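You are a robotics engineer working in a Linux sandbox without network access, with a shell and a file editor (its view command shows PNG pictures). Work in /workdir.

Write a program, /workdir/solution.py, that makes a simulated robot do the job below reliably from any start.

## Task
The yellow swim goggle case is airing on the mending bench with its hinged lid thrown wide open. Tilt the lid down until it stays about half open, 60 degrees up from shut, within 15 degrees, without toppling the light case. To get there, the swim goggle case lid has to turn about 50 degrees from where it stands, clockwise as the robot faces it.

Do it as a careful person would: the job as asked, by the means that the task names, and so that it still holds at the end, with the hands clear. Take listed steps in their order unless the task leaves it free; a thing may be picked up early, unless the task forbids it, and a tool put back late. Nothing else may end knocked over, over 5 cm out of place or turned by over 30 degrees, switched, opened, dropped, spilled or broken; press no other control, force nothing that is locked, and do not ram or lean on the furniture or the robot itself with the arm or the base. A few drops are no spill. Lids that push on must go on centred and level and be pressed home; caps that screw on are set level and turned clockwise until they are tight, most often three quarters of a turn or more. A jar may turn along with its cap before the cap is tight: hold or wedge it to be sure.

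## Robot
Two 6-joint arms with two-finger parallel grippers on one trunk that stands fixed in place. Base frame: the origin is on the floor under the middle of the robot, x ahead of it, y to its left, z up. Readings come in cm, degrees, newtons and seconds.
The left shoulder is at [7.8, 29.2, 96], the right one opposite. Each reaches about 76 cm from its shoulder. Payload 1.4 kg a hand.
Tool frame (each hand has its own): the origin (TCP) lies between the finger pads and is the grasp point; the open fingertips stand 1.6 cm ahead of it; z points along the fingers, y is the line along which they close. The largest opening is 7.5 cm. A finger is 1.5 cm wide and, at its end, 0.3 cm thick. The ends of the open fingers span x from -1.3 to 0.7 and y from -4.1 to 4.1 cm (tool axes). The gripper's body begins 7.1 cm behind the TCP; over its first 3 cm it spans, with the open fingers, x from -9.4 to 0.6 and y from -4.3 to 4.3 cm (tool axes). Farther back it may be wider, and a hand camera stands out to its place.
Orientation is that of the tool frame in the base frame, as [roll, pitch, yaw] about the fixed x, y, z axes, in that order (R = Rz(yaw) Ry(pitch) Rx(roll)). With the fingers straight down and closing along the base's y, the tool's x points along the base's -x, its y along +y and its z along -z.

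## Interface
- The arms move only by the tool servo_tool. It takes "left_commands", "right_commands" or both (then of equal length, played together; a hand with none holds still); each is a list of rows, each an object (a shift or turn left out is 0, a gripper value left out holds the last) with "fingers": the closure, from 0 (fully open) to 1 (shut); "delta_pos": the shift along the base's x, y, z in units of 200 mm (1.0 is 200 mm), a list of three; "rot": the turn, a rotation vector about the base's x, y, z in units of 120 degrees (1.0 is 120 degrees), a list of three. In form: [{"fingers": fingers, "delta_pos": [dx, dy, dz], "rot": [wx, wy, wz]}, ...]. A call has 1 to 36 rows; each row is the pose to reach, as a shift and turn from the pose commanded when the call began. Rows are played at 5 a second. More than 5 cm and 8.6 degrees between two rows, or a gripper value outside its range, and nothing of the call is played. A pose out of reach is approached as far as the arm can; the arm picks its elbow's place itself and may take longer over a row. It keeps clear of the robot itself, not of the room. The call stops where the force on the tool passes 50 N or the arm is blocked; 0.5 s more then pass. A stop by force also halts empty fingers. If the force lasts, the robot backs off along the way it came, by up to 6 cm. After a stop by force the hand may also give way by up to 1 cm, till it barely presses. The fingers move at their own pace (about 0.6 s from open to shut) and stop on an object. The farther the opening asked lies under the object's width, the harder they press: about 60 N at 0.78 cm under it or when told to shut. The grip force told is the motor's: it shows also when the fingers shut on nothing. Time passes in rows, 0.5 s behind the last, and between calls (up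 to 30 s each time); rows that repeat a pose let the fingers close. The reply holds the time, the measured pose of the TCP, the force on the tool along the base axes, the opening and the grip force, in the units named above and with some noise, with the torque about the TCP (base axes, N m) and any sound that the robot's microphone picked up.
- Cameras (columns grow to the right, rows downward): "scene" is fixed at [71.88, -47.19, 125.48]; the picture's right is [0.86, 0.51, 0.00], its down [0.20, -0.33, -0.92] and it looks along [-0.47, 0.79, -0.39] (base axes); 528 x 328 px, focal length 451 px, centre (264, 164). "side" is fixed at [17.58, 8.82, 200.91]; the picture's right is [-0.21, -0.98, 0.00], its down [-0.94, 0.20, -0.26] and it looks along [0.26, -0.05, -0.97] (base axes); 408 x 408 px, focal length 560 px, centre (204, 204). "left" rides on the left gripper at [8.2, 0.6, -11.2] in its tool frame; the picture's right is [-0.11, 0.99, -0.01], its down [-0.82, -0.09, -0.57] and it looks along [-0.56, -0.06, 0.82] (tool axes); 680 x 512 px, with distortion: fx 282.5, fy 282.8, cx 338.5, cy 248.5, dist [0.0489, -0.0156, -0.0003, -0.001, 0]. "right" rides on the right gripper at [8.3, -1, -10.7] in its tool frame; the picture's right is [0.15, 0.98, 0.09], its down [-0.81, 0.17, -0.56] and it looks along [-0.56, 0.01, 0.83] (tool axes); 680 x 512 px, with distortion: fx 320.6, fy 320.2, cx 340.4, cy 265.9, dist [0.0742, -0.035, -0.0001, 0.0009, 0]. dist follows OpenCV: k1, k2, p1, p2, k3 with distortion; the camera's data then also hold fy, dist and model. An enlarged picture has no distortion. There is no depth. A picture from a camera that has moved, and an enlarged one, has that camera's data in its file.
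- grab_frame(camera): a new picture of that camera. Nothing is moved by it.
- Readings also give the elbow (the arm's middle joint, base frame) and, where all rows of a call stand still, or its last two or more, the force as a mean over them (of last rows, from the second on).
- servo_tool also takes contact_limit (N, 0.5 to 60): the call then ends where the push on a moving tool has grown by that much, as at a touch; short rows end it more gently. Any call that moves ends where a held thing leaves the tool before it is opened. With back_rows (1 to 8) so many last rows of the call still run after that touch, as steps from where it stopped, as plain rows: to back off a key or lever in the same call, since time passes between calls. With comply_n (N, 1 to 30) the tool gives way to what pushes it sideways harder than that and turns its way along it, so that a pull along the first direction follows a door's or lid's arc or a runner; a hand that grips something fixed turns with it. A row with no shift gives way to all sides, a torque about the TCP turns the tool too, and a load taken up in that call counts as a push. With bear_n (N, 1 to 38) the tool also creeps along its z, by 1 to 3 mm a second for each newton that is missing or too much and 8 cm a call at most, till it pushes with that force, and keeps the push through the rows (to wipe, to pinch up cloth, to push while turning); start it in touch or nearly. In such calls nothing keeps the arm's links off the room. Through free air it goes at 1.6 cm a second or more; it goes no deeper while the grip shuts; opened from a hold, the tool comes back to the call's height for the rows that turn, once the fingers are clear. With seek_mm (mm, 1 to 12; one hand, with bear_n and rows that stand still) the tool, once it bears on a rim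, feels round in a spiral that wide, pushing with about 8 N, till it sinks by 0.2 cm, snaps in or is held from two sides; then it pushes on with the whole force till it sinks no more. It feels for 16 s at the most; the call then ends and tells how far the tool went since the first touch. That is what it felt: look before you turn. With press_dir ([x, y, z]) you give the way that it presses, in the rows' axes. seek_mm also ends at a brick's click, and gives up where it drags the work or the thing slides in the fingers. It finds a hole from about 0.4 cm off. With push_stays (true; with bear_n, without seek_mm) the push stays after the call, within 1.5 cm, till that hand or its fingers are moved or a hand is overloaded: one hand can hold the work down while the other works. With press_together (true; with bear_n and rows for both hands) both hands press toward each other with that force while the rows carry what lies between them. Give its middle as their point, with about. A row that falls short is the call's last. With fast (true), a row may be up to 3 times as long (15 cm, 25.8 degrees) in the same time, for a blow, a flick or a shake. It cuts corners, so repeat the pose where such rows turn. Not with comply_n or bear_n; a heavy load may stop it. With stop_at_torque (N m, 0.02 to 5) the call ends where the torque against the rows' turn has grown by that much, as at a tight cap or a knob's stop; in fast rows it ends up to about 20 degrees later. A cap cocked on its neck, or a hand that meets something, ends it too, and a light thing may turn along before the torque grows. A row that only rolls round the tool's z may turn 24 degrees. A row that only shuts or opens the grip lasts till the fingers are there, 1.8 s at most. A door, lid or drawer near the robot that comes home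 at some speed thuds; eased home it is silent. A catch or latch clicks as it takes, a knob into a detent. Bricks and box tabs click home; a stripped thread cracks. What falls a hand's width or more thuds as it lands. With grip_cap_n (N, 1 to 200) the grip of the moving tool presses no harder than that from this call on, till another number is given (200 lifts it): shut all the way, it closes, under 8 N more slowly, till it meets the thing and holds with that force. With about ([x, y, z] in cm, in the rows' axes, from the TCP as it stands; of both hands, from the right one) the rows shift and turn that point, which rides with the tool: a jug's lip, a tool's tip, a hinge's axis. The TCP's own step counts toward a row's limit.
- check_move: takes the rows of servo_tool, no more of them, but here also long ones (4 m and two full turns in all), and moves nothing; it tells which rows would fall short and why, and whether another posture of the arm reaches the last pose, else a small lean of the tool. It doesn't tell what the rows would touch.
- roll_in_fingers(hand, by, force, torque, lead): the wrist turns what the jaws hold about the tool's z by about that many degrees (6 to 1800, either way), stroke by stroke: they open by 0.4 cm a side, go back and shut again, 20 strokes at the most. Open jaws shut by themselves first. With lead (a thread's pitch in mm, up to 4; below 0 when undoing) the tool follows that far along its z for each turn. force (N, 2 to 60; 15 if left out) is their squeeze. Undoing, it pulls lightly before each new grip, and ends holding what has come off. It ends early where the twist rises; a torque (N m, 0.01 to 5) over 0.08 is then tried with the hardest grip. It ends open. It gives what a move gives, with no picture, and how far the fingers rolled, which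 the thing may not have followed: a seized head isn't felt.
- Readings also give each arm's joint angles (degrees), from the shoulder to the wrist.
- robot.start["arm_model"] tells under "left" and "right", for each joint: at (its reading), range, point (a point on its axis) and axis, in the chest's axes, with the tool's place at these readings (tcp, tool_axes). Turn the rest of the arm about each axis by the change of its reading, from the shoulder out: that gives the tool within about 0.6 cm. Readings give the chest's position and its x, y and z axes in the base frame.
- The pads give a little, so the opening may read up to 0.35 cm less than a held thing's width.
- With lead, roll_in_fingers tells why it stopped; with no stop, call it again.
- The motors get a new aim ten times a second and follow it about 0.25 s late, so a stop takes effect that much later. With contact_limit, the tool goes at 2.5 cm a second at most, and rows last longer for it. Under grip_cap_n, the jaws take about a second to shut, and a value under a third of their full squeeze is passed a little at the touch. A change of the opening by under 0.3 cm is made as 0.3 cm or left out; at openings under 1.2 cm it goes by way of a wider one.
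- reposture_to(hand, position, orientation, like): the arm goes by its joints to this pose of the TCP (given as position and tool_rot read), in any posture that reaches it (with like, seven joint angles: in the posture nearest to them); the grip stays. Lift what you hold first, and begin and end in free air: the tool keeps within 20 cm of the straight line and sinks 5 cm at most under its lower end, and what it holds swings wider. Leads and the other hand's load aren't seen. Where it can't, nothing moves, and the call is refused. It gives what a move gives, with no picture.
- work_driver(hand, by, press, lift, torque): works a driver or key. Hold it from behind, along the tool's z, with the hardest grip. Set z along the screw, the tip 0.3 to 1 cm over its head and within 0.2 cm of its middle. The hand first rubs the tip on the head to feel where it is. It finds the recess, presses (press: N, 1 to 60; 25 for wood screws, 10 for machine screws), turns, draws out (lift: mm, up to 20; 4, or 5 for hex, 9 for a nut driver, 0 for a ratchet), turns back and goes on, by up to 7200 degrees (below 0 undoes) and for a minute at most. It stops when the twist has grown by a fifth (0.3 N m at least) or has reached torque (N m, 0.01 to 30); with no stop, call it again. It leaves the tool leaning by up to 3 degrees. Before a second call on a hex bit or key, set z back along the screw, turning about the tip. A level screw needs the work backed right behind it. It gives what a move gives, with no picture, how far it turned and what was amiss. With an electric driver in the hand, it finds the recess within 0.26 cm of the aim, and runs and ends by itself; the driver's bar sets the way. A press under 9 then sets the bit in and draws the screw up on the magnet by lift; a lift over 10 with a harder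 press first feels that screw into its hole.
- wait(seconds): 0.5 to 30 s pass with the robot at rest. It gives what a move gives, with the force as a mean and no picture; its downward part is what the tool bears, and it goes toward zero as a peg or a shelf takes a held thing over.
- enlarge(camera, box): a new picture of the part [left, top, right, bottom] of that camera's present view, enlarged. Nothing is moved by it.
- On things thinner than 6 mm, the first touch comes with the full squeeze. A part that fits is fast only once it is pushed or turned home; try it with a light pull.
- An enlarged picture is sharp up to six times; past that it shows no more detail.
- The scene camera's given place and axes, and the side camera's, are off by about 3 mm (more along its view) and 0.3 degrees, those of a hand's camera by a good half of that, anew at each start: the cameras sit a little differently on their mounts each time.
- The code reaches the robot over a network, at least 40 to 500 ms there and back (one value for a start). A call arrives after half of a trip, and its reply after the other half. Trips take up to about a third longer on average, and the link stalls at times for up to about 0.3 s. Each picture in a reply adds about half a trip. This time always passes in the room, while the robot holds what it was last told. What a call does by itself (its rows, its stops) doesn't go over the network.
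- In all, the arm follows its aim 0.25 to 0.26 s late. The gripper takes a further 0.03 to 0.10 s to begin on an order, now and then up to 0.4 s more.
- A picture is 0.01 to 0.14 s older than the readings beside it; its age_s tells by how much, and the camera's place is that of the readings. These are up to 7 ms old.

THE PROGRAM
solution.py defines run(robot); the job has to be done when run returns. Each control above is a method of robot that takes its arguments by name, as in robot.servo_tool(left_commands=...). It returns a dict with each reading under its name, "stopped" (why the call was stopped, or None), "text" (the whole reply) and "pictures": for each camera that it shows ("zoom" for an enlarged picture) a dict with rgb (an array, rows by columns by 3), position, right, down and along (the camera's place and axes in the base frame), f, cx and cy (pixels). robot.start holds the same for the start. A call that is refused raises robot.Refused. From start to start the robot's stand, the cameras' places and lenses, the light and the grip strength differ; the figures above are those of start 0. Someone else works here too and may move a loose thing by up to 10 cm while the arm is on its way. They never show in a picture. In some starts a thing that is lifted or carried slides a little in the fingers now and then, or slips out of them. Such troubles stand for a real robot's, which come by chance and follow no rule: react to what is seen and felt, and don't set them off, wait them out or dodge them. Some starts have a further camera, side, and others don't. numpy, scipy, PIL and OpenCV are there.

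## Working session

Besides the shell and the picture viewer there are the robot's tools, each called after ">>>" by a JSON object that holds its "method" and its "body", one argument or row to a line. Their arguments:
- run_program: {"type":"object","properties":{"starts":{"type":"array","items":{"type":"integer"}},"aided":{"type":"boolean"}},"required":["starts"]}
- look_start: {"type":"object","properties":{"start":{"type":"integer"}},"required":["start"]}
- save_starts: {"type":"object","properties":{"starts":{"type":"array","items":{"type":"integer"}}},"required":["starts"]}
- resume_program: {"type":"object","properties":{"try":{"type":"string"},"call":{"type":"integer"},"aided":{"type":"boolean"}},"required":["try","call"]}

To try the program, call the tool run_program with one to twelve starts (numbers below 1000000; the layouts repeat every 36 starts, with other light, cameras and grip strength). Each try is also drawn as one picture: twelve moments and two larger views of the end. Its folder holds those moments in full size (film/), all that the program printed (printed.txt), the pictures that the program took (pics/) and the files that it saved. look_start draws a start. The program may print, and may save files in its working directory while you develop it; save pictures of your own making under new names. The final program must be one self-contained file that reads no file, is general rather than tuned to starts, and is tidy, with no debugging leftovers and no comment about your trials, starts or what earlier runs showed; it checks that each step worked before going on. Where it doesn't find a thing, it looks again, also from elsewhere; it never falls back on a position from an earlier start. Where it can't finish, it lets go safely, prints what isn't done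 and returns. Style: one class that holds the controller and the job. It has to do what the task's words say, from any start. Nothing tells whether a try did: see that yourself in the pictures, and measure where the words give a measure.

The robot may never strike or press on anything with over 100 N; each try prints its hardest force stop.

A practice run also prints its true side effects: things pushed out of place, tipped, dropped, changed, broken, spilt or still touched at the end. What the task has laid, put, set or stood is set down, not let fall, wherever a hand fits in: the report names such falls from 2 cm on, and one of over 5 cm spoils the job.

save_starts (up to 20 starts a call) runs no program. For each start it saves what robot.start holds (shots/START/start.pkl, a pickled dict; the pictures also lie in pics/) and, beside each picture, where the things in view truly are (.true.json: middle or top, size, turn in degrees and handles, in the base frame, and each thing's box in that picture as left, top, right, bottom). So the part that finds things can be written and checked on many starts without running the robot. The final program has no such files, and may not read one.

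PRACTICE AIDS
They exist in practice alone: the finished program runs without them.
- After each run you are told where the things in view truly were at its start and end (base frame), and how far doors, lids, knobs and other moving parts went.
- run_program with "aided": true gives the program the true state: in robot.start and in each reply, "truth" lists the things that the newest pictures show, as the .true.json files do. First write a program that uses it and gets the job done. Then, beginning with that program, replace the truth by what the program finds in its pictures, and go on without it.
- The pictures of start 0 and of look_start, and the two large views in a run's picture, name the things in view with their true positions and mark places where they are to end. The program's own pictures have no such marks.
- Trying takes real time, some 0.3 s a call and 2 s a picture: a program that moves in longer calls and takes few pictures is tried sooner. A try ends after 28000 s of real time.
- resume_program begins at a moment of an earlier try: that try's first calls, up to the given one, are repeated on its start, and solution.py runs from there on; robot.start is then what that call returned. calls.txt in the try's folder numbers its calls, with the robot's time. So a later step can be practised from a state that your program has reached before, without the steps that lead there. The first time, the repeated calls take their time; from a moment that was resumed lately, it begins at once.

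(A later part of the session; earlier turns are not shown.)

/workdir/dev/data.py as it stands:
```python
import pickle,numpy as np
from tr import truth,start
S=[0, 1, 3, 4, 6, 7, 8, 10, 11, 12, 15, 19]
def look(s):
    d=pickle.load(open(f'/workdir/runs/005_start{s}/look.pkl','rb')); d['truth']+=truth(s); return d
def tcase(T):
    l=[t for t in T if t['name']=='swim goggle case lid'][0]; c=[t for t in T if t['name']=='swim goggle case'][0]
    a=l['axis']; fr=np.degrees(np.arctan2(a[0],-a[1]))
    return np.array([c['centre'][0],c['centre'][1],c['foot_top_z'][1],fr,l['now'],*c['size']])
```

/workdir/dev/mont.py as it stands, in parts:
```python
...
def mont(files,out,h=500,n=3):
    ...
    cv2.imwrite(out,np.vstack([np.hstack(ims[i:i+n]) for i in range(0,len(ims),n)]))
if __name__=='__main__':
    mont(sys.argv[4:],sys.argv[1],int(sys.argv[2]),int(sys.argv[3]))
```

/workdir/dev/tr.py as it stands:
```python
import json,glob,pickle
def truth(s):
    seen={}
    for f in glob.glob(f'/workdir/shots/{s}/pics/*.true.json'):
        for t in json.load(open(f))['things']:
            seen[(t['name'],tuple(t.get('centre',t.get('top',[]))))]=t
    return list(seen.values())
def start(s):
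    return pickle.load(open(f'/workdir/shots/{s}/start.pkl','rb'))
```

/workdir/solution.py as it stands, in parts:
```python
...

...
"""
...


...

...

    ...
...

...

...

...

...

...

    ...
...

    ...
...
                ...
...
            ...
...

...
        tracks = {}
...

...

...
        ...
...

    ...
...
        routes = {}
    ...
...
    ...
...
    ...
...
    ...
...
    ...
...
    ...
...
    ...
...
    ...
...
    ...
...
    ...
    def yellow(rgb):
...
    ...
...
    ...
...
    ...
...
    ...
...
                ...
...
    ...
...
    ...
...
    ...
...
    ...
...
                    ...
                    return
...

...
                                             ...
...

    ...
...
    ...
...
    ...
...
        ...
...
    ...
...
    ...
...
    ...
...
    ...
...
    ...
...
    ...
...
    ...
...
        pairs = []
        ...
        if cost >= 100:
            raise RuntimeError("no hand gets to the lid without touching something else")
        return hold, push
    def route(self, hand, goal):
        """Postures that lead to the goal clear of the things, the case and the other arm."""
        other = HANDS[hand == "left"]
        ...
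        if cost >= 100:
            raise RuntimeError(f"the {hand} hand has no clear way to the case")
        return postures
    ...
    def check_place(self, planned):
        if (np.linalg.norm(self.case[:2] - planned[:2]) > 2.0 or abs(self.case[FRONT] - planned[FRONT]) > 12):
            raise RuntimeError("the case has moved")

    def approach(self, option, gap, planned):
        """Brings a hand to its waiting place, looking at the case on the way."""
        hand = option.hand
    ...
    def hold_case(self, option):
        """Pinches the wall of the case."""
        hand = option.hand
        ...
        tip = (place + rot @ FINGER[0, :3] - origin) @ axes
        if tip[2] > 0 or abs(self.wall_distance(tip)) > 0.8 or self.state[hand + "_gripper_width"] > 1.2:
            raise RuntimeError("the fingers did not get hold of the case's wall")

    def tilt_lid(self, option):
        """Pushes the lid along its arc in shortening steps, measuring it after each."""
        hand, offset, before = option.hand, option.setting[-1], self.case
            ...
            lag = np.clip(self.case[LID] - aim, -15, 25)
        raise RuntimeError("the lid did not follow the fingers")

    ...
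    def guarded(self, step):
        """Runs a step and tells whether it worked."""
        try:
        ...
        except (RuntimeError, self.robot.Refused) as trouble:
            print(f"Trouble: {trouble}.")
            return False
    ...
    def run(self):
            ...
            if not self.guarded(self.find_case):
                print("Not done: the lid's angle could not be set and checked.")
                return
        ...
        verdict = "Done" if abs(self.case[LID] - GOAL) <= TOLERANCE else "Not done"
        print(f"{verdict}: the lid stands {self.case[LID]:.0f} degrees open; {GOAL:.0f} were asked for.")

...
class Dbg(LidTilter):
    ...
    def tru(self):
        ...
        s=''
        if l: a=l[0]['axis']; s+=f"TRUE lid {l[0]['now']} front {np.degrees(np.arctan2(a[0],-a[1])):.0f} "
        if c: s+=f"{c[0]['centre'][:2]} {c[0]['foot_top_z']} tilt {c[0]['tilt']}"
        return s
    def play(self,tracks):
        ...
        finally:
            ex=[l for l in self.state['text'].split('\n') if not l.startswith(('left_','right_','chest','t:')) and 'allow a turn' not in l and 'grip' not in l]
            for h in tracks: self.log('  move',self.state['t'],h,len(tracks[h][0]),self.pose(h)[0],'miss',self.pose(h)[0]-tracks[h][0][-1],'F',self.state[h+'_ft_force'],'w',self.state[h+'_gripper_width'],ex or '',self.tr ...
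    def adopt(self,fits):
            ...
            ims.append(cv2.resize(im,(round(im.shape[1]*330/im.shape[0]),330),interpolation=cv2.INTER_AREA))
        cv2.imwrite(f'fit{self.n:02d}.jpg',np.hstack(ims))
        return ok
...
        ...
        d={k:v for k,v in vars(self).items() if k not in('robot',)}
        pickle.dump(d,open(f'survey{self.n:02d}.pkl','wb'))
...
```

View /workdir/dev/m.jpg

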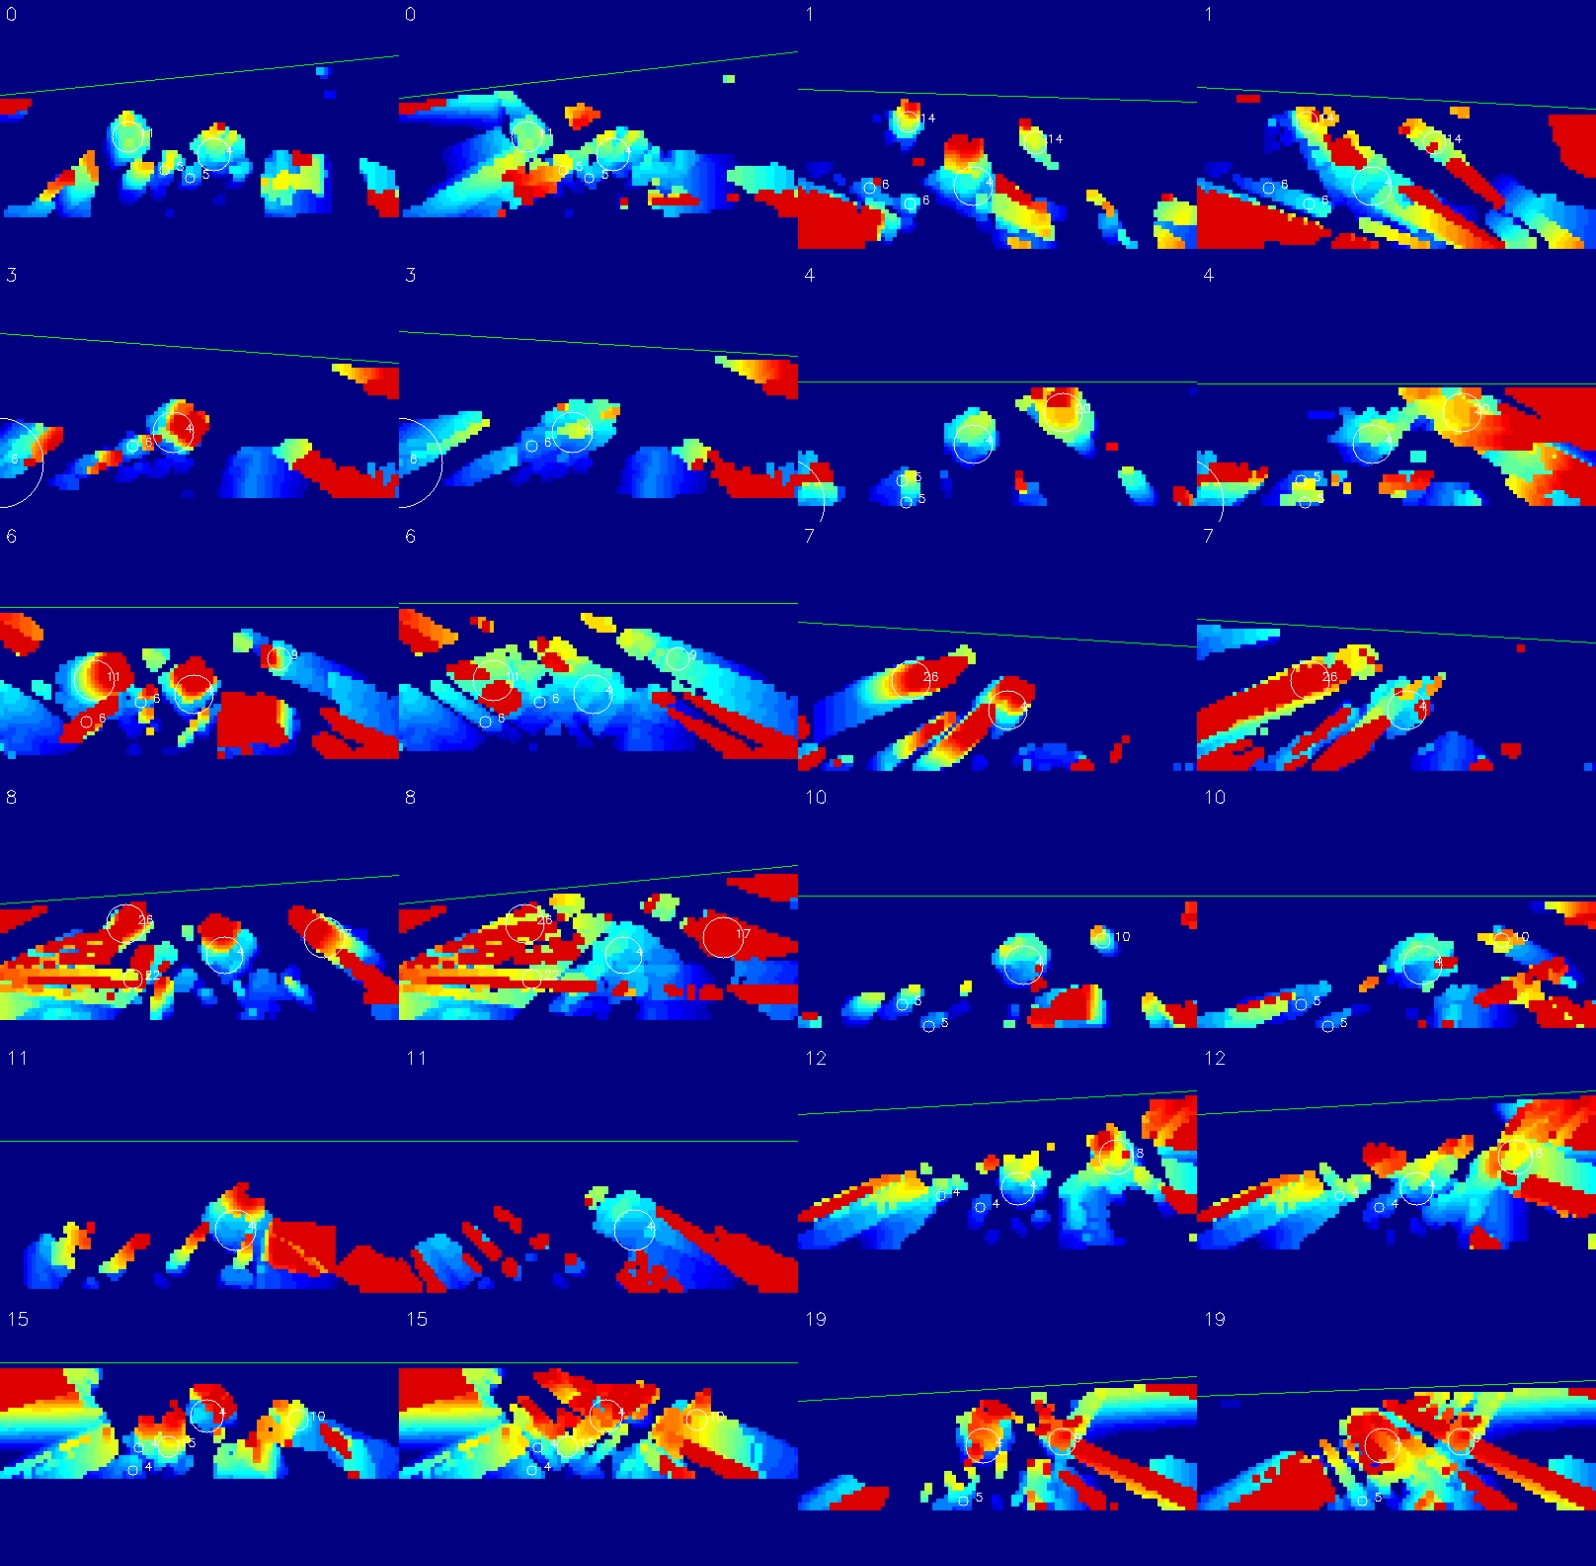

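```bash
cd /workdir; cat > dev/main.py <<'EOF'
"""Tilts the lid of the yellow swim goggle case down to half open.

The case is light, so one hand pinches its wall while the shut fingers of the other
push the lid round its hinge. A model of the case is fitted to its yellow outline in
all cameras; that gives the place of the case, the angle of the lid and the true pose
of each hand. Lengths are in cm and angles in degrees.
"""
import itertools
from types import SimpleNamespace

import cv2
import numpy as np
from scipy import ndimage
from scipy.spatial.transform import Rotation
from scipy.stats import siegelslopes

GOAL, TOLERANCE = 60.0, 15.0
HANDS = ("left", "right")
UP = np.array([0.0, 0.0, 1.0])

# State of the case: middle of its rim, heading of its front, angle of the lid, width,
# and length, height and lid depth as shares of the width.
X, Y, Z, FRONT, LID, WIDTH, LENGTH, HEIGHT, DEPTH = range(9)
USUAL_SHAPE = [5.4, 1.79, 0.75, 0.51]
CORNER, FOOT_ROUND, LID_ROUND = 0.427, 0.2, 0.32
TAB = np.array([0.115, 0.43, 0.08])
WALL = 0.25
SHEEN = 0.08  # glossy edges look pale, so the yellow ends this far inside the outline

# The hand as spheres (x, y, z, radius) in the tool frame.
FINGER = np.array([
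    [-0.3, 0.0, 1.1, 0.5], [-1.0, 0.0, 0.3, 0.6], [0.1, 0.0, 0.3, 0.6], [-2.1, 0.1, -1.2, 0.9],
    [-0.2, 0.1, -1.2, 0.9], [-3.7, 0.4, -3.2, 1.3], [-0.6, 0.3, -3.0, 1.3],
    [-6.3, 1.5, -5.4, 1.6], [-3.4, 1.5, -5.4, 1.6], [-0.8, 1.2, -5.6, 1.5]])
BODY = np.array(
    [[x, y, -8.3, 1.5] for x in (-0.8, -4.4, -8.0) for y in (-3.5, 3.5)]
    + [[-4.4, 0.0, -9.5, 4.0], [-8.6, 0.0, -10.5, 2.0], [-4.4, 0.0, -13.0, 3.2],
       [-4.4, 0.0, -16.6, 3.5]])
JOINTS = [0, 1, 3, 4, 5, 6]
FULL_GAP, PINCH_GAP, PINCH_FORCE, PINCH_DEPTH = 7.5, 2.0, 7.0, 0.9
LOOK_POSTURES = np.array([
    [22.0, -35, 95, 65, 90, -100], [0.0, -35, 95, 65, 90, -100], [20.0, -25, 85, 82, 90, 0]])


def unit(v):
    return v / np.linalg.norm(v, axis=-1, keepdims=True)


def turn(axes, angles):
    return Rotation.from_euler(axes, angles, degrees=True).as_matrix()


def shortfall(room, least, wanted):
    """Cost of having less room than wanted; over 100 where it is less than the least."""
    return (np.maximum(wanted - room, 0) / (wanted - least)) ** 2 + 100.0 * (room < least)


class LidTilter:
    """The controller and the job. A step that fails raises RuntimeError."""

    def __init__(self, robot):
        self.robot = robot
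        self.state = robot.start
        self.cameras = dict(robot.start["pictures"])
        self.arms = {hand: self.arm_model(hand) for hand in HANDS}
        self.bias = {name: np.zeros(6) for name in self.cameras}
        self.gap = {hand: 0.0 for hand in HANDS}
        self.trail = {}
        self.exits = {}
        self.case = None
        self.free = None

    # ---------------------------------------------------------------- kinematics

    def arm_model(self, hand):
        model = self.state["arm_model"][hand]
        chest, origin = np.array(self.state["chest axes"]), np.array(self.state["chest position"])
        place, rot = self.read_pose(hand)
        camera = self.cameras[hand]
        return SimpleNamespace(
            at=np.array(model["at"])[JOINTS], limits=np.array(model["range"])[JOINTS].T,
            points=np.array(model["point"])[JOINTS] @ chest + origin,
            axes=unit(np.array(model["axis"])[JOINTS] @ chest),
            tcp=np.array(model["tcp"]) @ chest + origin, rot=rot,
            eye=(camera["position"] - place) @ rot,
            eye_axes=np.array([camera[k] for k in ("right", "down", "along")]) @ rot)

    def read_pose(self, hand):
        return np.array(self.state[hand + "_position"]), turn("xyz", self.state[hand + "_tool_rot"])

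    def pose(self, hand):
        """The pose of the tool, corrected by what its camera last showed."""
        place, rot = self.read_pose(hand)
        bias = self.bias[hand]
        return place + bias[:3], Rotation.from_rotvec(bias[3:]).as_matrix() @ rot

    def joints(self, hand):
        return np.array(self.state[hand + "_joint angles"])[JOINTS]

    def forward(self, hand, q):
        """Tool places, tool rotations, joint points and joint axes for rows of joint angles."""
        arm, q = self.arms[hand], np.atleast_2d(q)
        rot, shift = np.tile(np.eye(3), (len(q), 1, 1)), np.zeros((len(q), 3))
        points, axes = [], []
        for point, axis, angle in zip(arm.points, arm.axes, np.radians(q - arm.at).T):
            points.append(rot @ point + shift)
            axes.append(rot @ axis)
            rot = rot @ Rotation.from_rotvec(np.outer(angle, axis)).as_matrix()
            shift = points[-1] - rot @ point
        return rot @ arm.tcp + shift, rot @ arm.rot, np.stack(points, 1), np.stack(axes, 1)

    def inverse(self, hand, places, rots):
        """Elbow-up joint angles for rows of poses, and which of them are reached."""
        low, high = self.arms[hand].limits + [[5.0], [-5.0]]
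        low[2] = 24.0
        q = np.tile([25.0, 30, 85, 0, 90, 0], (len(places), 1))
        for _ in range(25):
            place, rot, points, axes = self.forward(hand, q)
            twist = Rotation.from_matrix(rots @ rot.transpose(0, 2, 1)).as_rotvec()
            error = np.hstack([places - place, 20 * twist])
            jac = np.concatenate([np.cross(axes, place[:, None] - points), 20 * axes], 2)
            step = np.linalg.solve(jac @ jac.transpose(0, 2, 1) + 0.5 * np.eye(6), jac @ error[..., None])
            q = np.clip(q + np.clip(np.degrees(step[..., 0]), -15, 15), low, high)
        return q, np.linalg.norm(error, axis=1) < 0.1

    @staticmethod
    def finger_spheres(gap):
        finger = FINGER + [0, gap / 2, 0, 0]
        return np.vstack([finger, finger * [1, -1, 1, 1]])

    def spheres(self, hand, q, gap=PINCH_GAP):
        """Centres and radii of spheres that cover hand, camera, wrist and forearm."""
        eye = self.arms[hand].eye
        stalk = [[share * eye[0], share * eye[1], eye[2] - 0.4, radius]
                 for share, radius in ((0.1, 1.2), (0.4, 1.2), (0.7, 1.2), (1.03, 1.8))]
        local = np.vstack([self.finger_spheres(gap), stalk, BODY])
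        place, rot, points, _ = self.forward(hand, q)
        centres = place[:, None] + local[:, :3] @ rot.transpose(0, 2, 1)
        links = [centres[:, -1] + 1.35 * (points[:, 4] - centres[:, -1])]
        links += list(np.linspace(points[:, 3], points[:, 2], 6))
        return np.concatenate([centres, np.stack(links, 1)], 1), np.r_[local[:, 3], [4.0] * len(links)]

    # -------------------------------------------------------------------- motion

    def play(self, tracks):
        """Plays (places, rotations) for each hand; the first pose is where the hand stands."""
        count = max(len(places) for places, _ in tracks.values())
        for first in range(0, count - 1, 36):
            commands = {}
            for hand, (places, rots) in tracks.items():
                base, *rows = np.minimum(np.arange(first, min(first + 37, count)), len(places) - 1)
                commands[hand + "_commands"] = [{
                    "fingers": 1 - self.gap[hand] / FULL_GAP,
                    "delta_pos": ((places[row] - places[base]) / 20).tolist(),
                    "rot": (Rotation.from_matrix(rots[row] @ rots[base].T).as_rotvec(True) / 120).tolist(),
                } for row in rows]
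            self.state = self.robot.servo_tool(grip_cap_n=PINCH_FORCE, **commands)
            if self.state["stopped"]:
                raise RuntimeError(f"a move was stopped ({self.state['stopped']})")

    def swing(self, routes, pace=3.0):
        """Takes each hand through its list of postures."""
        tracks = {}
        for hand, postures in routes.items():
            rows = [self.joints(hand)]
            for posture in postures:
                places, rots = self.forward(hand, np.linspace(rows[-1], posture, 21))[:2]
                shift = np.linalg.norm(np.diff(places, axis=0), axis=1).max()
                angle = Rotation.from_matrix(rots[1:] @ rots[:-1].transpose(0, 2, 1)).magnitude().max()
                count = int(20 * max(shift / pace, np.degrees(angle) / 7.5)) + 1
                rows += list(np.linspace(rows[-1], posture, count + 1)[1:])
            tracks[hand] = self.forward(hand, np.array(rows))[:2]
        self.play(tracks)

    def glide(self, hand, points, rot=None, pace=0.5):
        """Takes the tool through points on straight lines, turning to rot on the way."""
        place, now = self.pose(hand)
        twist = np.zeros(3) if rot is None else Rotation.from_matrix(rot @ now.T).as_rotvec()
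        least = int(np.degrees(np.linalg.norm(twist)) / 3 / len(points))
        places = [place]
        for point in points:
            count = max(int(np.linalg.norm(point - places[-1]) / pace), least) + 1
            places += list(np.linspace(places[-1], point, count + 1)[1:])
        rots = Rotation.from_rotvec(np.linspace(0 * twist, twist, len(places))).as_matrix() @ now
        self.play({hand: (np.array(places), rots)})

    def settle(self, hand, point, rot, within=0.2):
        """Goes to a pose and takes up what the soft joints leave over."""
        for _ in range(3):
            self.glide(hand, [point], rot)
            miss = np.linalg.norm(self.pose(hand)[0] - point)
            if miss < within:
                return
            if miss > 2.0:
                break
        if miss > 1.0:
            raise RuntimeError(f"the {hand} hand did not get to its place")

    def set_gap(self, hand, gap):
        self.gap[hand] = gap
        place, rot = self.pose(hand)
        self.play({hand: (np.tile(place, (6, 1)), np.tile(rot, (6, 1, 1)))})

    def raise_hands(self):
        """Draws both hands back from the bench's edge and lifts them."""
        routes = {}
        for hand in HANDS:
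            q = self.joints(hand)
            routes[hand] = np.array([[q[0], -12, 100, 80, 90, q[5]], [q[0] / 2, -35, 100, 65, 90, 0]])
        self.swing(routes, pace=4.0)

    def withdraw(self):
        """Lets go of the case and takes the hands back the way they came."""
        for hand in reversed(list(self.exits)):
            gap, shifts = self.exits.pop(hand)
            if gap != self.gap[hand]:
                self.set_gap(hand, gap)
            self.glide(hand, self.pose(hand)[0] + shifts)
        for hand in reversed(list(self.trail)):
            self.swing({hand: self.trail.pop(hand)[::-1]})

    # --------------------------------------------------------- shape of the case

    @staticmethod
    def case_frame(case):
        """Origin and axes (front, left, up) at the middle of the rim."""
        return case[:3], turn("z", case[FRONT])

    @staticmethod
    def lid_frame(case, angle):
        """Origin and axes (to the tab, left, out of its top) at the middle of the lid's rim."""
        flat, tilted = turn("z", case[FRONT]), turn("ZY", [case[FRONT], -angle])
        return case[:3] + (tilted[:, 0] - flat[:, 0]) * case[WIDTH] / 2, tilted

    @staticmethod
    def shell(length, depth, rounding):
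        """Corner points of a rounded shell of unit width with its rim at z = 0."""
        angles = np.radians(np.add.outer([0, 90, 180, 270], np.linspace(0, 90, 7))).ravel()
        hubs = np.repeat([[1, 1], [-1, 1], [-1, -1], [1, -1]], 7, 0) * (np.array([0.5, length / 2]) - CORNER)
        spokes = np.c_[np.cos(angles), np.sin(angles)]
        levels = [(0.0, 0.0)] + [(rounding * (1 - np.cos(a)), depth - rounding * (1 - np.sin(a)))
                                 for a in np.radians([0, 30, 60, 90])]
        return np.vstack([np.c_[hubs + (CORNER - inset) * spokes, np.full(len(hubs), z)]
                          for inset, z in levels])

    def case_parts(self, case):
        """Corner points of the three convex parts: body, lid and tab."""
        origin, axes = self.case_frame(case)
        lid_origin, lid_axes = self.lid_frame(case, case[LID])
        body = self.shell(case[LENGTH], case[HEIGHT], FOOT_ROUND) * [1, 1, -1]
        lid = self.shell(case[LENGTH], case[DEPTH], LID_ROUND)
        tab = np.array(list(itertools.product((0, 1), (-0.5, 0.5), (0, 1)))) * TAB + [0.5, 0, 0]
        return [origin + case[WIDTH] * body @ axes.T] + [
            lid_origin + case[WIDTH] * part @ lid_axes.T for part in (lid, tab)]

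    def wall_distance(self, local):
        """How far points in the frame of a rim lie outside its outline."""
        width = self.case[WIDTH]
        over = abs(local[..., :2]) - width * (np.array([0.5, self.case[LENGTH] / 2]) - CORNER)
        return np.linalg.norm(np.maximum(over, 0), axis=-1) - CORNER * width

    def lid_distance(self, points, angle):
        origin, axes = self.lid_frame(self.case, angle)
        local, width = (points - origin) @ axes, self.case[WIDTH]
        side, rise, rounding = self.wall_distance(local), local[..., 2], LID_ROUND * width
        dome = np.hypot(np.maximum(side + rounding, 0),
                        np.maximum(rise - self.case[DEPTH] * width + rounding, 0)) - rounding
        shell = np.where(rise < 0, np.hypot(np.maximum(side, 0), rise), dome)
        over = abs(local - width * np.array([0.5 + TAB[0] / 2, 0, TAB[2] / 2])) - width * TAB / 2
        return np.minimum(shell, np.linalg.norm(np.maximum(over, 0), axis=-1))

    def foot(self):
        return self.case[:3] - UP * self.case[HEIGHT] * self.case[WIDTH]

    # ------------------------------------------------------------------- cameras

    def make_view(self, name, picture):
        eye = np.array(picture["position"], float)
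        return SimpleNamespace(
            name=name, rgb=picture["rgb"], f=picture["f"], centre=np.array([picture["cx"], picture["cy"]]),
            size=np.array(picture["rgb"].shape[1::-1]), eye=eye,
            axes=np.array([picture[k] for k in ("right", "down", "along")]),
            pivot=self.read_pose(name)[0] if name in HANDS else eye, bias=self.bias[name].copy())

    @staticmethod
    def view_pose(view):
        rot = Rotation.from_rotvec(view.bias[3:]).as_matrix()
        return view.pivot + view.bias[:3] + rot @ (view.eye - view.pivot), view.axes @ rot.T

    def project(self, view, points):
        """Pixels and depths of points."""
        eye, axes = self.view_pose(view)
        local = (points - eye) @ axes.T
        return local[..., :2] / np.maximum(local[..., 2:], 0.5) * view.f + view.centre, local[..., 2]

    def ray(self, view, pixel):
        return unit(np.r_[(pixel - view.centre) / view.f, 1] @ self.view_pose(view)[1])

    def sample(self, view, image, points):
        """The image's values at points, and which of the points are in view."""
        pixels, depth = self.project(view, points)
        inside = (pixels >= 0).all(-1) & (pixels < view.size).all(-1) & (depth > 1)
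        pixels = np.clip(pixels, 0, view.size - 1).astype(int)
        return image[pixels[..., 1], pixels[..., 0]], inside

    def frame(self, name):
        return self.make_view(name, self.robot.grab_frame(camera=name)["pictures"][name])

    def close_up(self, name, point, radius):
        """An enlarged view round a point, or None if the camera does not see it."""
        view = self.make_view(name, self.cameras[name])
        if name in HANDS:
            place, rot = self.read_pose(name)
            view.eye, view.axes = place + rot @ self.arms[name].eye, self.arms[name].eye_axes @ rot.T
        pixel, depth = self.project(view, point)
        half = radius * view.f / max(depth, 1)
        low, high = np.maximum(pixel - half, 0), np.minimum(pixel + half, view.size)
        if depth < 3 or (high - low).min() < max(0.7 * min(half, view.size.min()), 16):
            return None
        reply = self.robot.enlarge(camera=name, box=[int(v) for v in (*low, *high)])
        return self.make_view(name, reply["pictures"]["zoom"])

    @staticmethod
    def yellow(rgb):
        """Mask of yellow plastic, cut halfway between its colour and that of the wood."""
        red, green, blue = cv2.GaussianBlur(rgb.astype(np.float32), (0, 0), 0.8).transpose(2, 0, 1)
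        low = np.minimum(red, green)
        strength, hue = (low - blue) / (low + 8), (green - blue) / np.maximum(red - blue, 1)
        right_hue = (hue > 0.6) & (hue < 1.2) & (low > 25)
        core = right_hue & (strength > 0.58)
        if core.sum() < 10 or core.all():
            return core
        cut = (np.median(strength[core]) + np.clip(np.median(strength[~core]), 0.2, 0.4)) / 2
        return ndimage.binary_propagation(core, mask=right_hue & (strength > cut))

    def trace(self, view, point, reach):
        """Stores the outline of the yellow near a point, less where a hand cuts it off."""
        labels, count = ndimage.label(ndimage.binary_fill_holes(self.yellow(view.rgb)))
        pixel, depth = self.project(view, point)
        per_cm = view.f / depth
        rows, columns = np.indices(labels.shape)
        near = np.hypot(columns - pixel[0], rows - pixel[1]) < reach * per_cm
        area = np.bincount(labels[near & (labels > 0)], minlength=count + 1) / per_cm ** 2
        mask = (area > 1.0)[labels]
        contours, _ = cv2.findContours(mask.astype(np.uint8), cv2.RETR_EXTERNAL, cv2.CHAIN_APPROX_NONE)
        if not contours:
            return False
        smooth = cv2.blur(view.rgb, (3, 3)).astype(float)
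        dark = (smooth.max(2) < 125) & (smooth[..., 2] > 0.7 * smooth[..., 0]) | (smooth.max(2) < 55)
        hidden = ndimage.binary_dilation(ndimage.binary_opening(dark & ~mask, iterations=3),
                                         iterations=6, border_value=1)
        edge = np.vstack(contours)[:, 0]
        edge = edge[~hidden[edge[:, 1], edge[:, 0]]][::max(1, round(0.12 * per_cm))]
        view.edge = edge + 0.5
        return len(edge) > 60

    # ---------------------------------------------------------- finding the case

    def match(self, view, parts):
        """For each outline point: its distance outside the model's outline, the two model
        points that span the nearest edge, its share along that edge, and the edge's normal."""
        pixels, depth = self.project(view, np.vstack(parts))
        flat, edge = (pixels - view.centre) / view.f, (view.edge - view.centre) / view.f
        found, first = [], 0
        for part in parts:
            hull = cv2.convexHull(pixels[first:first + len(part)].astype(np.float32), returnPoints=False)
            a, b = first + hull[:, 0], first + np.roll(hull[:, 0], -1)
            normal = unit((flat[b] - flat[a])[:, ::-1] * [1, -1] + 1e-12)
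            lines = np.c_[normal, -(normal * flat[a]).sum(1)]
            outside = edge @ normal.T + lines[:, 2]
            nearest = outside.argmax(1)
            found.append((outside.max(1), a[nearest], b[nearest], lines[nearest]))
            first += len(part)
        best = np.argmin([entry[0] for entry in found], 0), np.arange(len(edge))
        outside, a, b, lines = (np.array(column)[best] for column in zip(*found))
        span = flat[b] - flat[a]
        share = np.clip(((edge - flat[a]) * span).sum(1) / ((span ** 2).sum(1) + 1e-18), 0, 1)
        distance = outside * depth[a] / np.linalg.norm(lines, axis=1) + SHEEN
        return distance, a, b, share, unit(lines) @ self.view_pose(view)[1]

    def centre_on(self, view, case):
        """Turns a hand's view so that the model falls on the outline."""
        pixels = self.project(view, np.vstack(self.case_parts(case)))[0].clip(0, view.size)
        seen, meant = (self.ray(view, (p.min(0) + p.max(0)) / 2) for p in (view.edge, pixels))
        view.bias[3:] += np.cross(seen, meant)

    def fit(self, views, guess, spread, loose, recentre=False):
        """Fits the case and the cameras' errors to the outlines. The cameras named in loose
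        are not yet known at their present place."""
        views = [SimpleNamespace(**{**vars(view), "bias": view.bias.copy()}) for view in views]
        spreads = [spread]
        for view in views:
            shift, angle = (0.6, 3.0) if view.name in HANDS else (0.3, 0.25)
            spreads.append(np.repeat([shift, np.radians(angle)], 3) * (1 if view.name in loose else 0.3))
        stiffness = np.concatenate(spreads) ** -2.0
        prior = np.concatenate([guess] + [view.bias for view in views])
        case, size = guess.copy(), len(guess)
        for view in views:
            if recentre and view.name in HANDS and view.name in loose:
                self.centre_on(view, case)
        for scale in np.maximum(1.5 * 0.75 ** np.arange(18), 0.06):
            parts = self.case_parts(case)
            points = np.vstack(parts)
            slopes = np.stack([np.vstack(self.case_parts(case + 1e-4 * e)) - points
                               for e in np.eye(size)], -1) / 1e-4
            matrix = np.diag(stiffness)
            pull = (prior - np.concatenate([case] + [view.bias for view in views])) * stiffness
            for k, view in enumerate(views):
                view.miss, a, b, share, normal = self.match(view, parts)
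                lever = points[a] + share[:, None] * (points[b] - points[a]) - view.pivot - view.bias[:3]
                slope = slopes[a] + share[:, None, None] * (slopes[b] - slopes[a])
                jac = np.c_[-np.einsum("pi,pik->pk", normal, slope), normal, np.cross(lever, normal)]
                weight = 0.1 / (scale ** 2 + view.miss ** 2) / (1 + (view.miss / (6 * scale)) ** 2)
                index = np.r_[:size, size + 6 * k:size + 6 * k + 6]
                matrix[np.ix_(index, index)] += jac.T @ (jac * weight[:, None])
                pull[index] -= jac.T @ (weight * view.miss)
            step = np.linalg.solve(matrix, pull)
            case += step[:size]
            case[WIDTH:] = np.clip(case[WIDTH:], *np.outer([0.6, 1.5], USUAL_SHAPE))
            for view, change in zip(views, step[size:].reshape(-1, 6)):
                view.bias += change
        agreement = np.mean(np.exp(-(np.concatenate([view.miss for view in views]) / 0.15) ** 2))
        return SimpleNamespace(case=case, views=views, agreement=agreement)

    def adopt(self, fits):
        """Takes over the best fit if it explains the outlines."""
        best = max(fits, key=lambda fit: fit.agreement)
        if best.agreement < 0.55:
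            return False
        self.case = best.case
        self.bias.update({view.name: view.bias for view in best.views})
        return True

    def yellow_spots(self, view):
        """Directions and angular sizes of the largest yellow patches."""
        mask = cv2.morphologyEx(self.yellow(view.rgb).astype(np.uint8), cv2.MORPH_CLOSE, np.ones((5, 5)))
        boxes = sorted(cv2.connectedComponentsWithStats(mask)[2][1:], key=lambda box: -box[4])
        return [(self.ray(view, box[:2] + box[2:4] / 2), box[2:4].max() / view.f)
                for box in boxes[:6] if box[4] > 40]

    def candidates(self):
        """Places where several cameras see yellow of the right size, the likeliest first.
        Each comes with the point at which each of these cameras sees it."""
        views = [self.frame(name) for name in self.cameras]
        spots = [(view.name, view.eye, *spot) for view in views for spot in self.yellow_spots(view)]
        found = []
        for pair in itertools.combinations(spots, 2):
            if pair[0][0] == pair[1][0] or abs(pair[0][2] @ pair[1][2]) > 0.98:
                continue
            across = [(np.eye(3) - np.outer(ray, ray)) * (0.1 if name in HANDS else 1)
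                      for name, _, ray, _ in pair]
            point = np.linalg.solve(sum(across), sum(m @ spot[1] for m, spot in zip(across, pair)))
            if not (25 < point[0] < 95 and abs(point[1]) < 55 and 55 < point[2] < 125):
                continue
            votes, aims = {}, {}
            for name, eye, ray, size in spots:
                distance = np.linalg.norm(point - eye)
                aim = eye + distance * ray
                off = np.linalg.norm(aim - point) / (8 if name in HANDS else 4)
                vote = np.exp(-off ** 2 - (np.log(size * distance / 11) / 0.6) ** 2)
                if vote > votes.get(name, 0.05):
                    votes[name], aims[name] = vote, aim
            if len(votes) > 1:
                found.append((sum(votes.values()), point, aims))
        distinct = []
        for _, point, aims in sorted(found, key=lambda entry: -entry[0]):
            if all(np.linalg.norm(point - other) > 8 for other, _ in distinct):
                distinct.append((point, aims))
        return distinct[:3]

    def find_case(self):
        """Finds the case from raised postures, from further ones if need be."""
        for posture in LOOK_POSTURES:
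            self.swing({hand: [posture] for hand in HANDS})
            self.bias = {name: np.zeros(6) for name in self.cameras}
            for point, aims in self.candidates():
                views = [self.close_up(name, aim, 10) for name, aim in aims.items()]
                views = [view for view in views if view and self.trace(view, aims[view.name], 6)]
                spread = [8, 8, 8, 90, 40, 0.6, 0.06, 0.04, 0.03]
                guesses = [np.r_[point, front, lid, USUAL_SHAPE]
                           for front in range(-75, 76, 30) for lid in (105, 65)]
                if len(views) > 1 and self.adopt(
                        [self.fit(views, guess, spread, self.cameras, True) for guess in guesses]):
                    return
        raise RuntimeError("the case was not found")

    def track(self, moved=(), lid=None):
        """Measures case, lid and hands anew; moved names hands that have come a long way,
        lid is the angle to expect."""
        middle = self.case[:3] + UP - self.case_frame(self.case)[1][:, 0]
        views = [self.close_up(name, middle, 12 if name in moved else 9.5) for name in self.cameras]
        views = [view for view in views if view and self.trace(view, middle, 7)]
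        spread = [1.5, 1.5, 0.1, 15, 30, 0.02, 0.005, 0.005, 0.005]
        guesses = [self.case] if lid is None else [self.case, np.r_[self.case[:LID], lid, self.case[WIDTH:]]]
        if len(views) < 2 or not self.adopt([self.fit(views, guess, spread, moved, recentre)
                                             for guess in guesses for recentre in {False, bool(moved)}]):
            raise RuntimeError("the case is no longer where it was")

    # ------------------------------------------------------ other things near it

    def wood(self, view):
        """Mask of the bare bench top, by the colour that it has round the case."""
        log = np.log(cv2.GaussianBlur(view.rgb.astype(np.float32), (0, 0), 1.0) + 6)
        tint = np.dstack([log[..., 0] - log[..., 1], log[..., 1] - log[..., 2], log[..., 1]])
        ring = np.mgrid[-10:8, -22:23, 0:1].reshape(3, -1).T
        values, inside = self.sample(view, tint, ring[np.linalg.norm(ring, axis=1) > 9] + self.foot())
        values = values[inside & (values > [0, 0.12, 4.5]).all(1) & (values < [0.4, 0.6, 6]).all(1)]
        if len(values) < 30:
            return None
        warmth = values @ [1, 1, 0.3]
        red, green, light = (tint - np.median(values[warmth >= np.percentile(warmth, 30)], 0)).transpose(2, 0, 1)
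        colour = red + green + np.where(light < 0, 0.25, 0.7) * light
        mask = (abs(red - 0.45 * green) < 0.06) & (colour > -0.12) & (colour < 0.25)
        return ndimage.median_filter(mask & (light > -0.6) & (light < 0.25), 3)

    def known(self, view):
        """Mask of what the case and the arms cover."""
        mask = np.zeros(view.rgb.shape[:2], np.uint8)
        for part in self.case_parts(self.case):
            cv2.fillConvexPoly(mask, cv2.convexHull(self.project(view, part)[0].astype(np.int32)), 1)
        for hand in HANDS:
            centres, radii = self.spheres(hand, self.joints(hand), self.gap[hand])
            own = SimpleNamespace(**{**vars(view), "bias": np.zeros(6)}) if view.name == hand else view
            for pixel, depth, radius in zip(*self.project(own, centres[0]), radii):
                if depth > radius + 2:
                    radius += 0.3 if view.name == hand else 1.5
                    cv2.circle(mask, tuple(int(v) for v in pixel), int(radius * view.f / depth), 1, -1)
        return mask > 0

    def survey(self):
        """Maps the things on the bench: they are where no camera sees through to bare wood."""
        foot = self.foot()
        origin = np.array([15.0, -55.0, foot[2]])
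        grid = origin + np.moveaxis(np.indices((int(foot[0]) + 2, 111, 30)), 0, -1)
        eyes, bare, seen = [], [], []
        for name in self.cameras:
            view = self.close_up(name, foot, 26) if name in HANDS else self.frame(name)
            mask = view and self.wood(view)
            if mask is None:
                continue
            eyes.append(self.view_pose(view)[0])
            margin = 1 + 2 * round(0.6 * view.f / np.linalg.norm(foot - eyes[-1]))
            on_wood, inside = self.sample(view, ndimage.minimum_filter(mask, margin), grid)
            covered = self.sample(view, ndimage.maximum_filter(self.known(view), 2 * margin), grid)[0]
            bare.append(on_wood & inside)
            seen.append(inside & (on_wood | ~covered))
        top = ndimage.binary_opening((sum(bare) > 0.6 * sum(seen))[..., 0], np.ones((3, 3))) if eyes else None
        xs, ys = grid[:, 0, 0, 0], grid[0, :, 0, 1]
        if top is None or (near := top.any(0) & (abs(ys - foot[1]) < 20)).sum() < 8:
            raise RuntimeError("the bench top was not made out")
        slope, edge = siegelslopes(xs[top.argmax(0)][near], ys[near])
        evidence = np.full(grid.shape[:3], 0.05)
        for eye, on_wood, inside in zip(eyes, bare, seen):
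            behind = eye + (grid - eye) * (eye[2] - foot[2]) / np.maximum(eye[2] - grid[..., 2:], 0.1)
            inward = behind[..., 0] - edge - slope * behind[..., 1]
            wood_due = inside & (inward > 1) & (inward < 38) & (abs(behind[..., 1]) < 55)
            evidence += np.where(on_wood, -1.7, wood_due)
        total = np.cumsum(np.clip(evidence, -1.5, 2), -1)
        heights = np.where(total.max(-1) > 3, total.argmax(-1) + 1, 0)
        heights[xs[:, None] < edge + slope * ys + 1.5] = 0
        ground = np.vstack(self.case_parts(self.case))[:, 1::-1] - origin[1::-1]
        own = cv2.fillConvexPoly(np.zeros(heights.shape, np.uint8), cv2.convexHull(ground.round().astype(np.int32)), 1)
        heights[ndimage.binary_dilation(own, iterations=2)] = 0
        self.heights = ndimage.grey_opening(heights, (2, 2))
        solid = np.arange(45) < self.heights[..., None]
        self.free = origin, ndimage.distance_transform_edt(~solid) if solid.any() else np.full(solid.shape, 99.0)

    # ------------------------------------------------------------------ planning

    def room_cost(self, centres, radii):
        """Cost of each row of spheres for its nearness to the bench and the things on it."""
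        origin, distances = self.free
        room = ndimage.map_coordinates(distances, np.moveaxis(centres - origin, -1, 0), order=1, mode="nearest")
        above = centres[..., 2] - origin[2]
        return shortfall((room - radii).min(-1), 0.5, 5.0) * 2 + shortfall((above - radii).min(-1), 0.6, 2.2)

    @staticmethod
    def crowding(first, second):
        """Cost of two arms' spheres for their nearness to each other."""
        between = np.linalg.norm(first[0][..., :, None, :] - second[0][..., None, :, :], axis=-1)
        return shortfall((between - first[1][:, None] - second[1]).min((-1, -2)), 1.5, 5.0)

    def pinch_way(self, hand, heading, dip):
        """Rotation and points (waiting, over the rim, on the wall) for pinching the front
        corner on the hand's side, where the wall runs along the fingers."""
        side = 1 if hand == "left" else -1
        origin, axes = self.case_frame(self.case)
        width, angle = self.case[WIDTH], np.radians(min(heading, 90))
        wall = (width * (np.array([0.5, self.case[LENGTH] / 2]) - CORNER)
                + (CORNER * width - WALL / 2) * np.array([np.sin(angle), np.cos(angle)]))
        rot = turn("ZY", [self.case[FRONT] - side * heading, 90 + dip])
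        ahead = unit(rot[:, 2] * [1, 1, 0])
        place = origin + axes @ [wall[0], side * wall[1], -PINCH_DEPTH] + 0.7 * ahead - rot @ FINGER[0, :3]
        return rot, np.array([place + 4 * UP - 3 * ahead, place + 2.1 * UP - 0.8 * ahead, place])

    def push_point(self, rot, offset, angle, gap=0.0):
        """The tool's place when its shut fingers stand gap off the lid's top."""
        origin, axes = self.lid_frame(self.case, angle)
        width, fingers = self.case[WIDTH], self.finger_spheres(0.0)
        place = origin + axes @ [0.12 * width, offset, self.case[DEPTH] * width + 2] - rot @ FINGER[0, :3]
        for _ in range(3):
            room = self.lid_distance(place + fingers[:, :3] @ rot.T, angle) - fingers[:, 3]
            place = place - axes[:, 2] * room.min()
        return place + gap * axes[:, 2]

    def push_way(self, hand, heading, dip, roll, offset):
        """Rotation and points (waiting, first touch, halfway, end) for pushing the lid."""
        side = 1 if hand == "left" else -1
        rot = turn("ZYZ", [self.case[FRONT] - side * heading, 90 + dip, roll])
        points = [self.push_point(rot, offset, angle) for angle in np.linspace(self.case[LID], GOAL - 5, 3)]
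        back = unit(self.case_frame(self.case)[1][:, 0] + rot[:, 2] * [1, 1, 0])
        return rot, np.array([points[0] - 3.5 * back + 1.5 * UP] + points)

    def options(self, hand, way, settings, gap):
        """The reachable ones of a hand's settings, with their spheres and their costs."""
        rots, points = (np.array(column) for column in zip(*(way(hand, *setting) for setting in settings)))
        count = points.shape[1]
        q, reached = self.inverse(hand, points.reshape(-1, 3), np.repeat(rots, count, 0))
        centres, radii = self.spheres(hand, q, gap)
        costs = self.room_cost(centres, radii) + shortfall(q[:, 2], 20, 45)
        return [SimpleNamespace(hand=hand, setting=setting, posture=q[k * count], cost=costs[rows].max(),
                                spheres=(centres[rows], radii))
                for k, setting in enumerate(settings)
                if reached[rows := slice(k * count, (k + 1) * count)].all()]

    def pinch_options(self, hand):
        settings = list(itertools.product(range(20, 101, 8), (28, 31, 34, 38, 44, 52, 60)))
        options = self.options(hand, self.pinch_way, settings, PINCH_GAP)
        for option in options:
            centres, radii = option.spheres
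            room = min((self.lid_distance(centres, angle) - radii).min()
                       for angle in np.linspace(self.case[LID], GOAL - 3, 5))
            option.cost += 2 * shortfall(room, 0.0, 1.2) + 0.2 * ((option.setting[0] - 62) / 30) ** 2
        return options

    def push_options(self, hand):
        settings = list(itertools.product(range(-60, 76, 15), (10, 20, 30, 40), (-50, 0, 50), (-1.0, 0.0, 1.0)))
        options = self.options(hand, self.push_way, settings, 0.0)
        for option in options:
            centres, radii = option.spheres
            beyond = 2 * len(FINGER)
            room = (self.lid_distance(centres[1, beyond:], self.case[LID]) - radii[beyond:]).min()
            awkward = (np.array(option.setting) - [0, 22, 0, 0]) / [60, 30, 120, 3]
            option.cost += shortfall(room, 0.5, 2.0) + (awkward ** 2).sum()
        return options

    def plan(self):
        """The best pair of a holding and a pushing hand; no holder where none fits in."""
        pairs = []
        for holder, pusher in itertools.permutations(HANDS):
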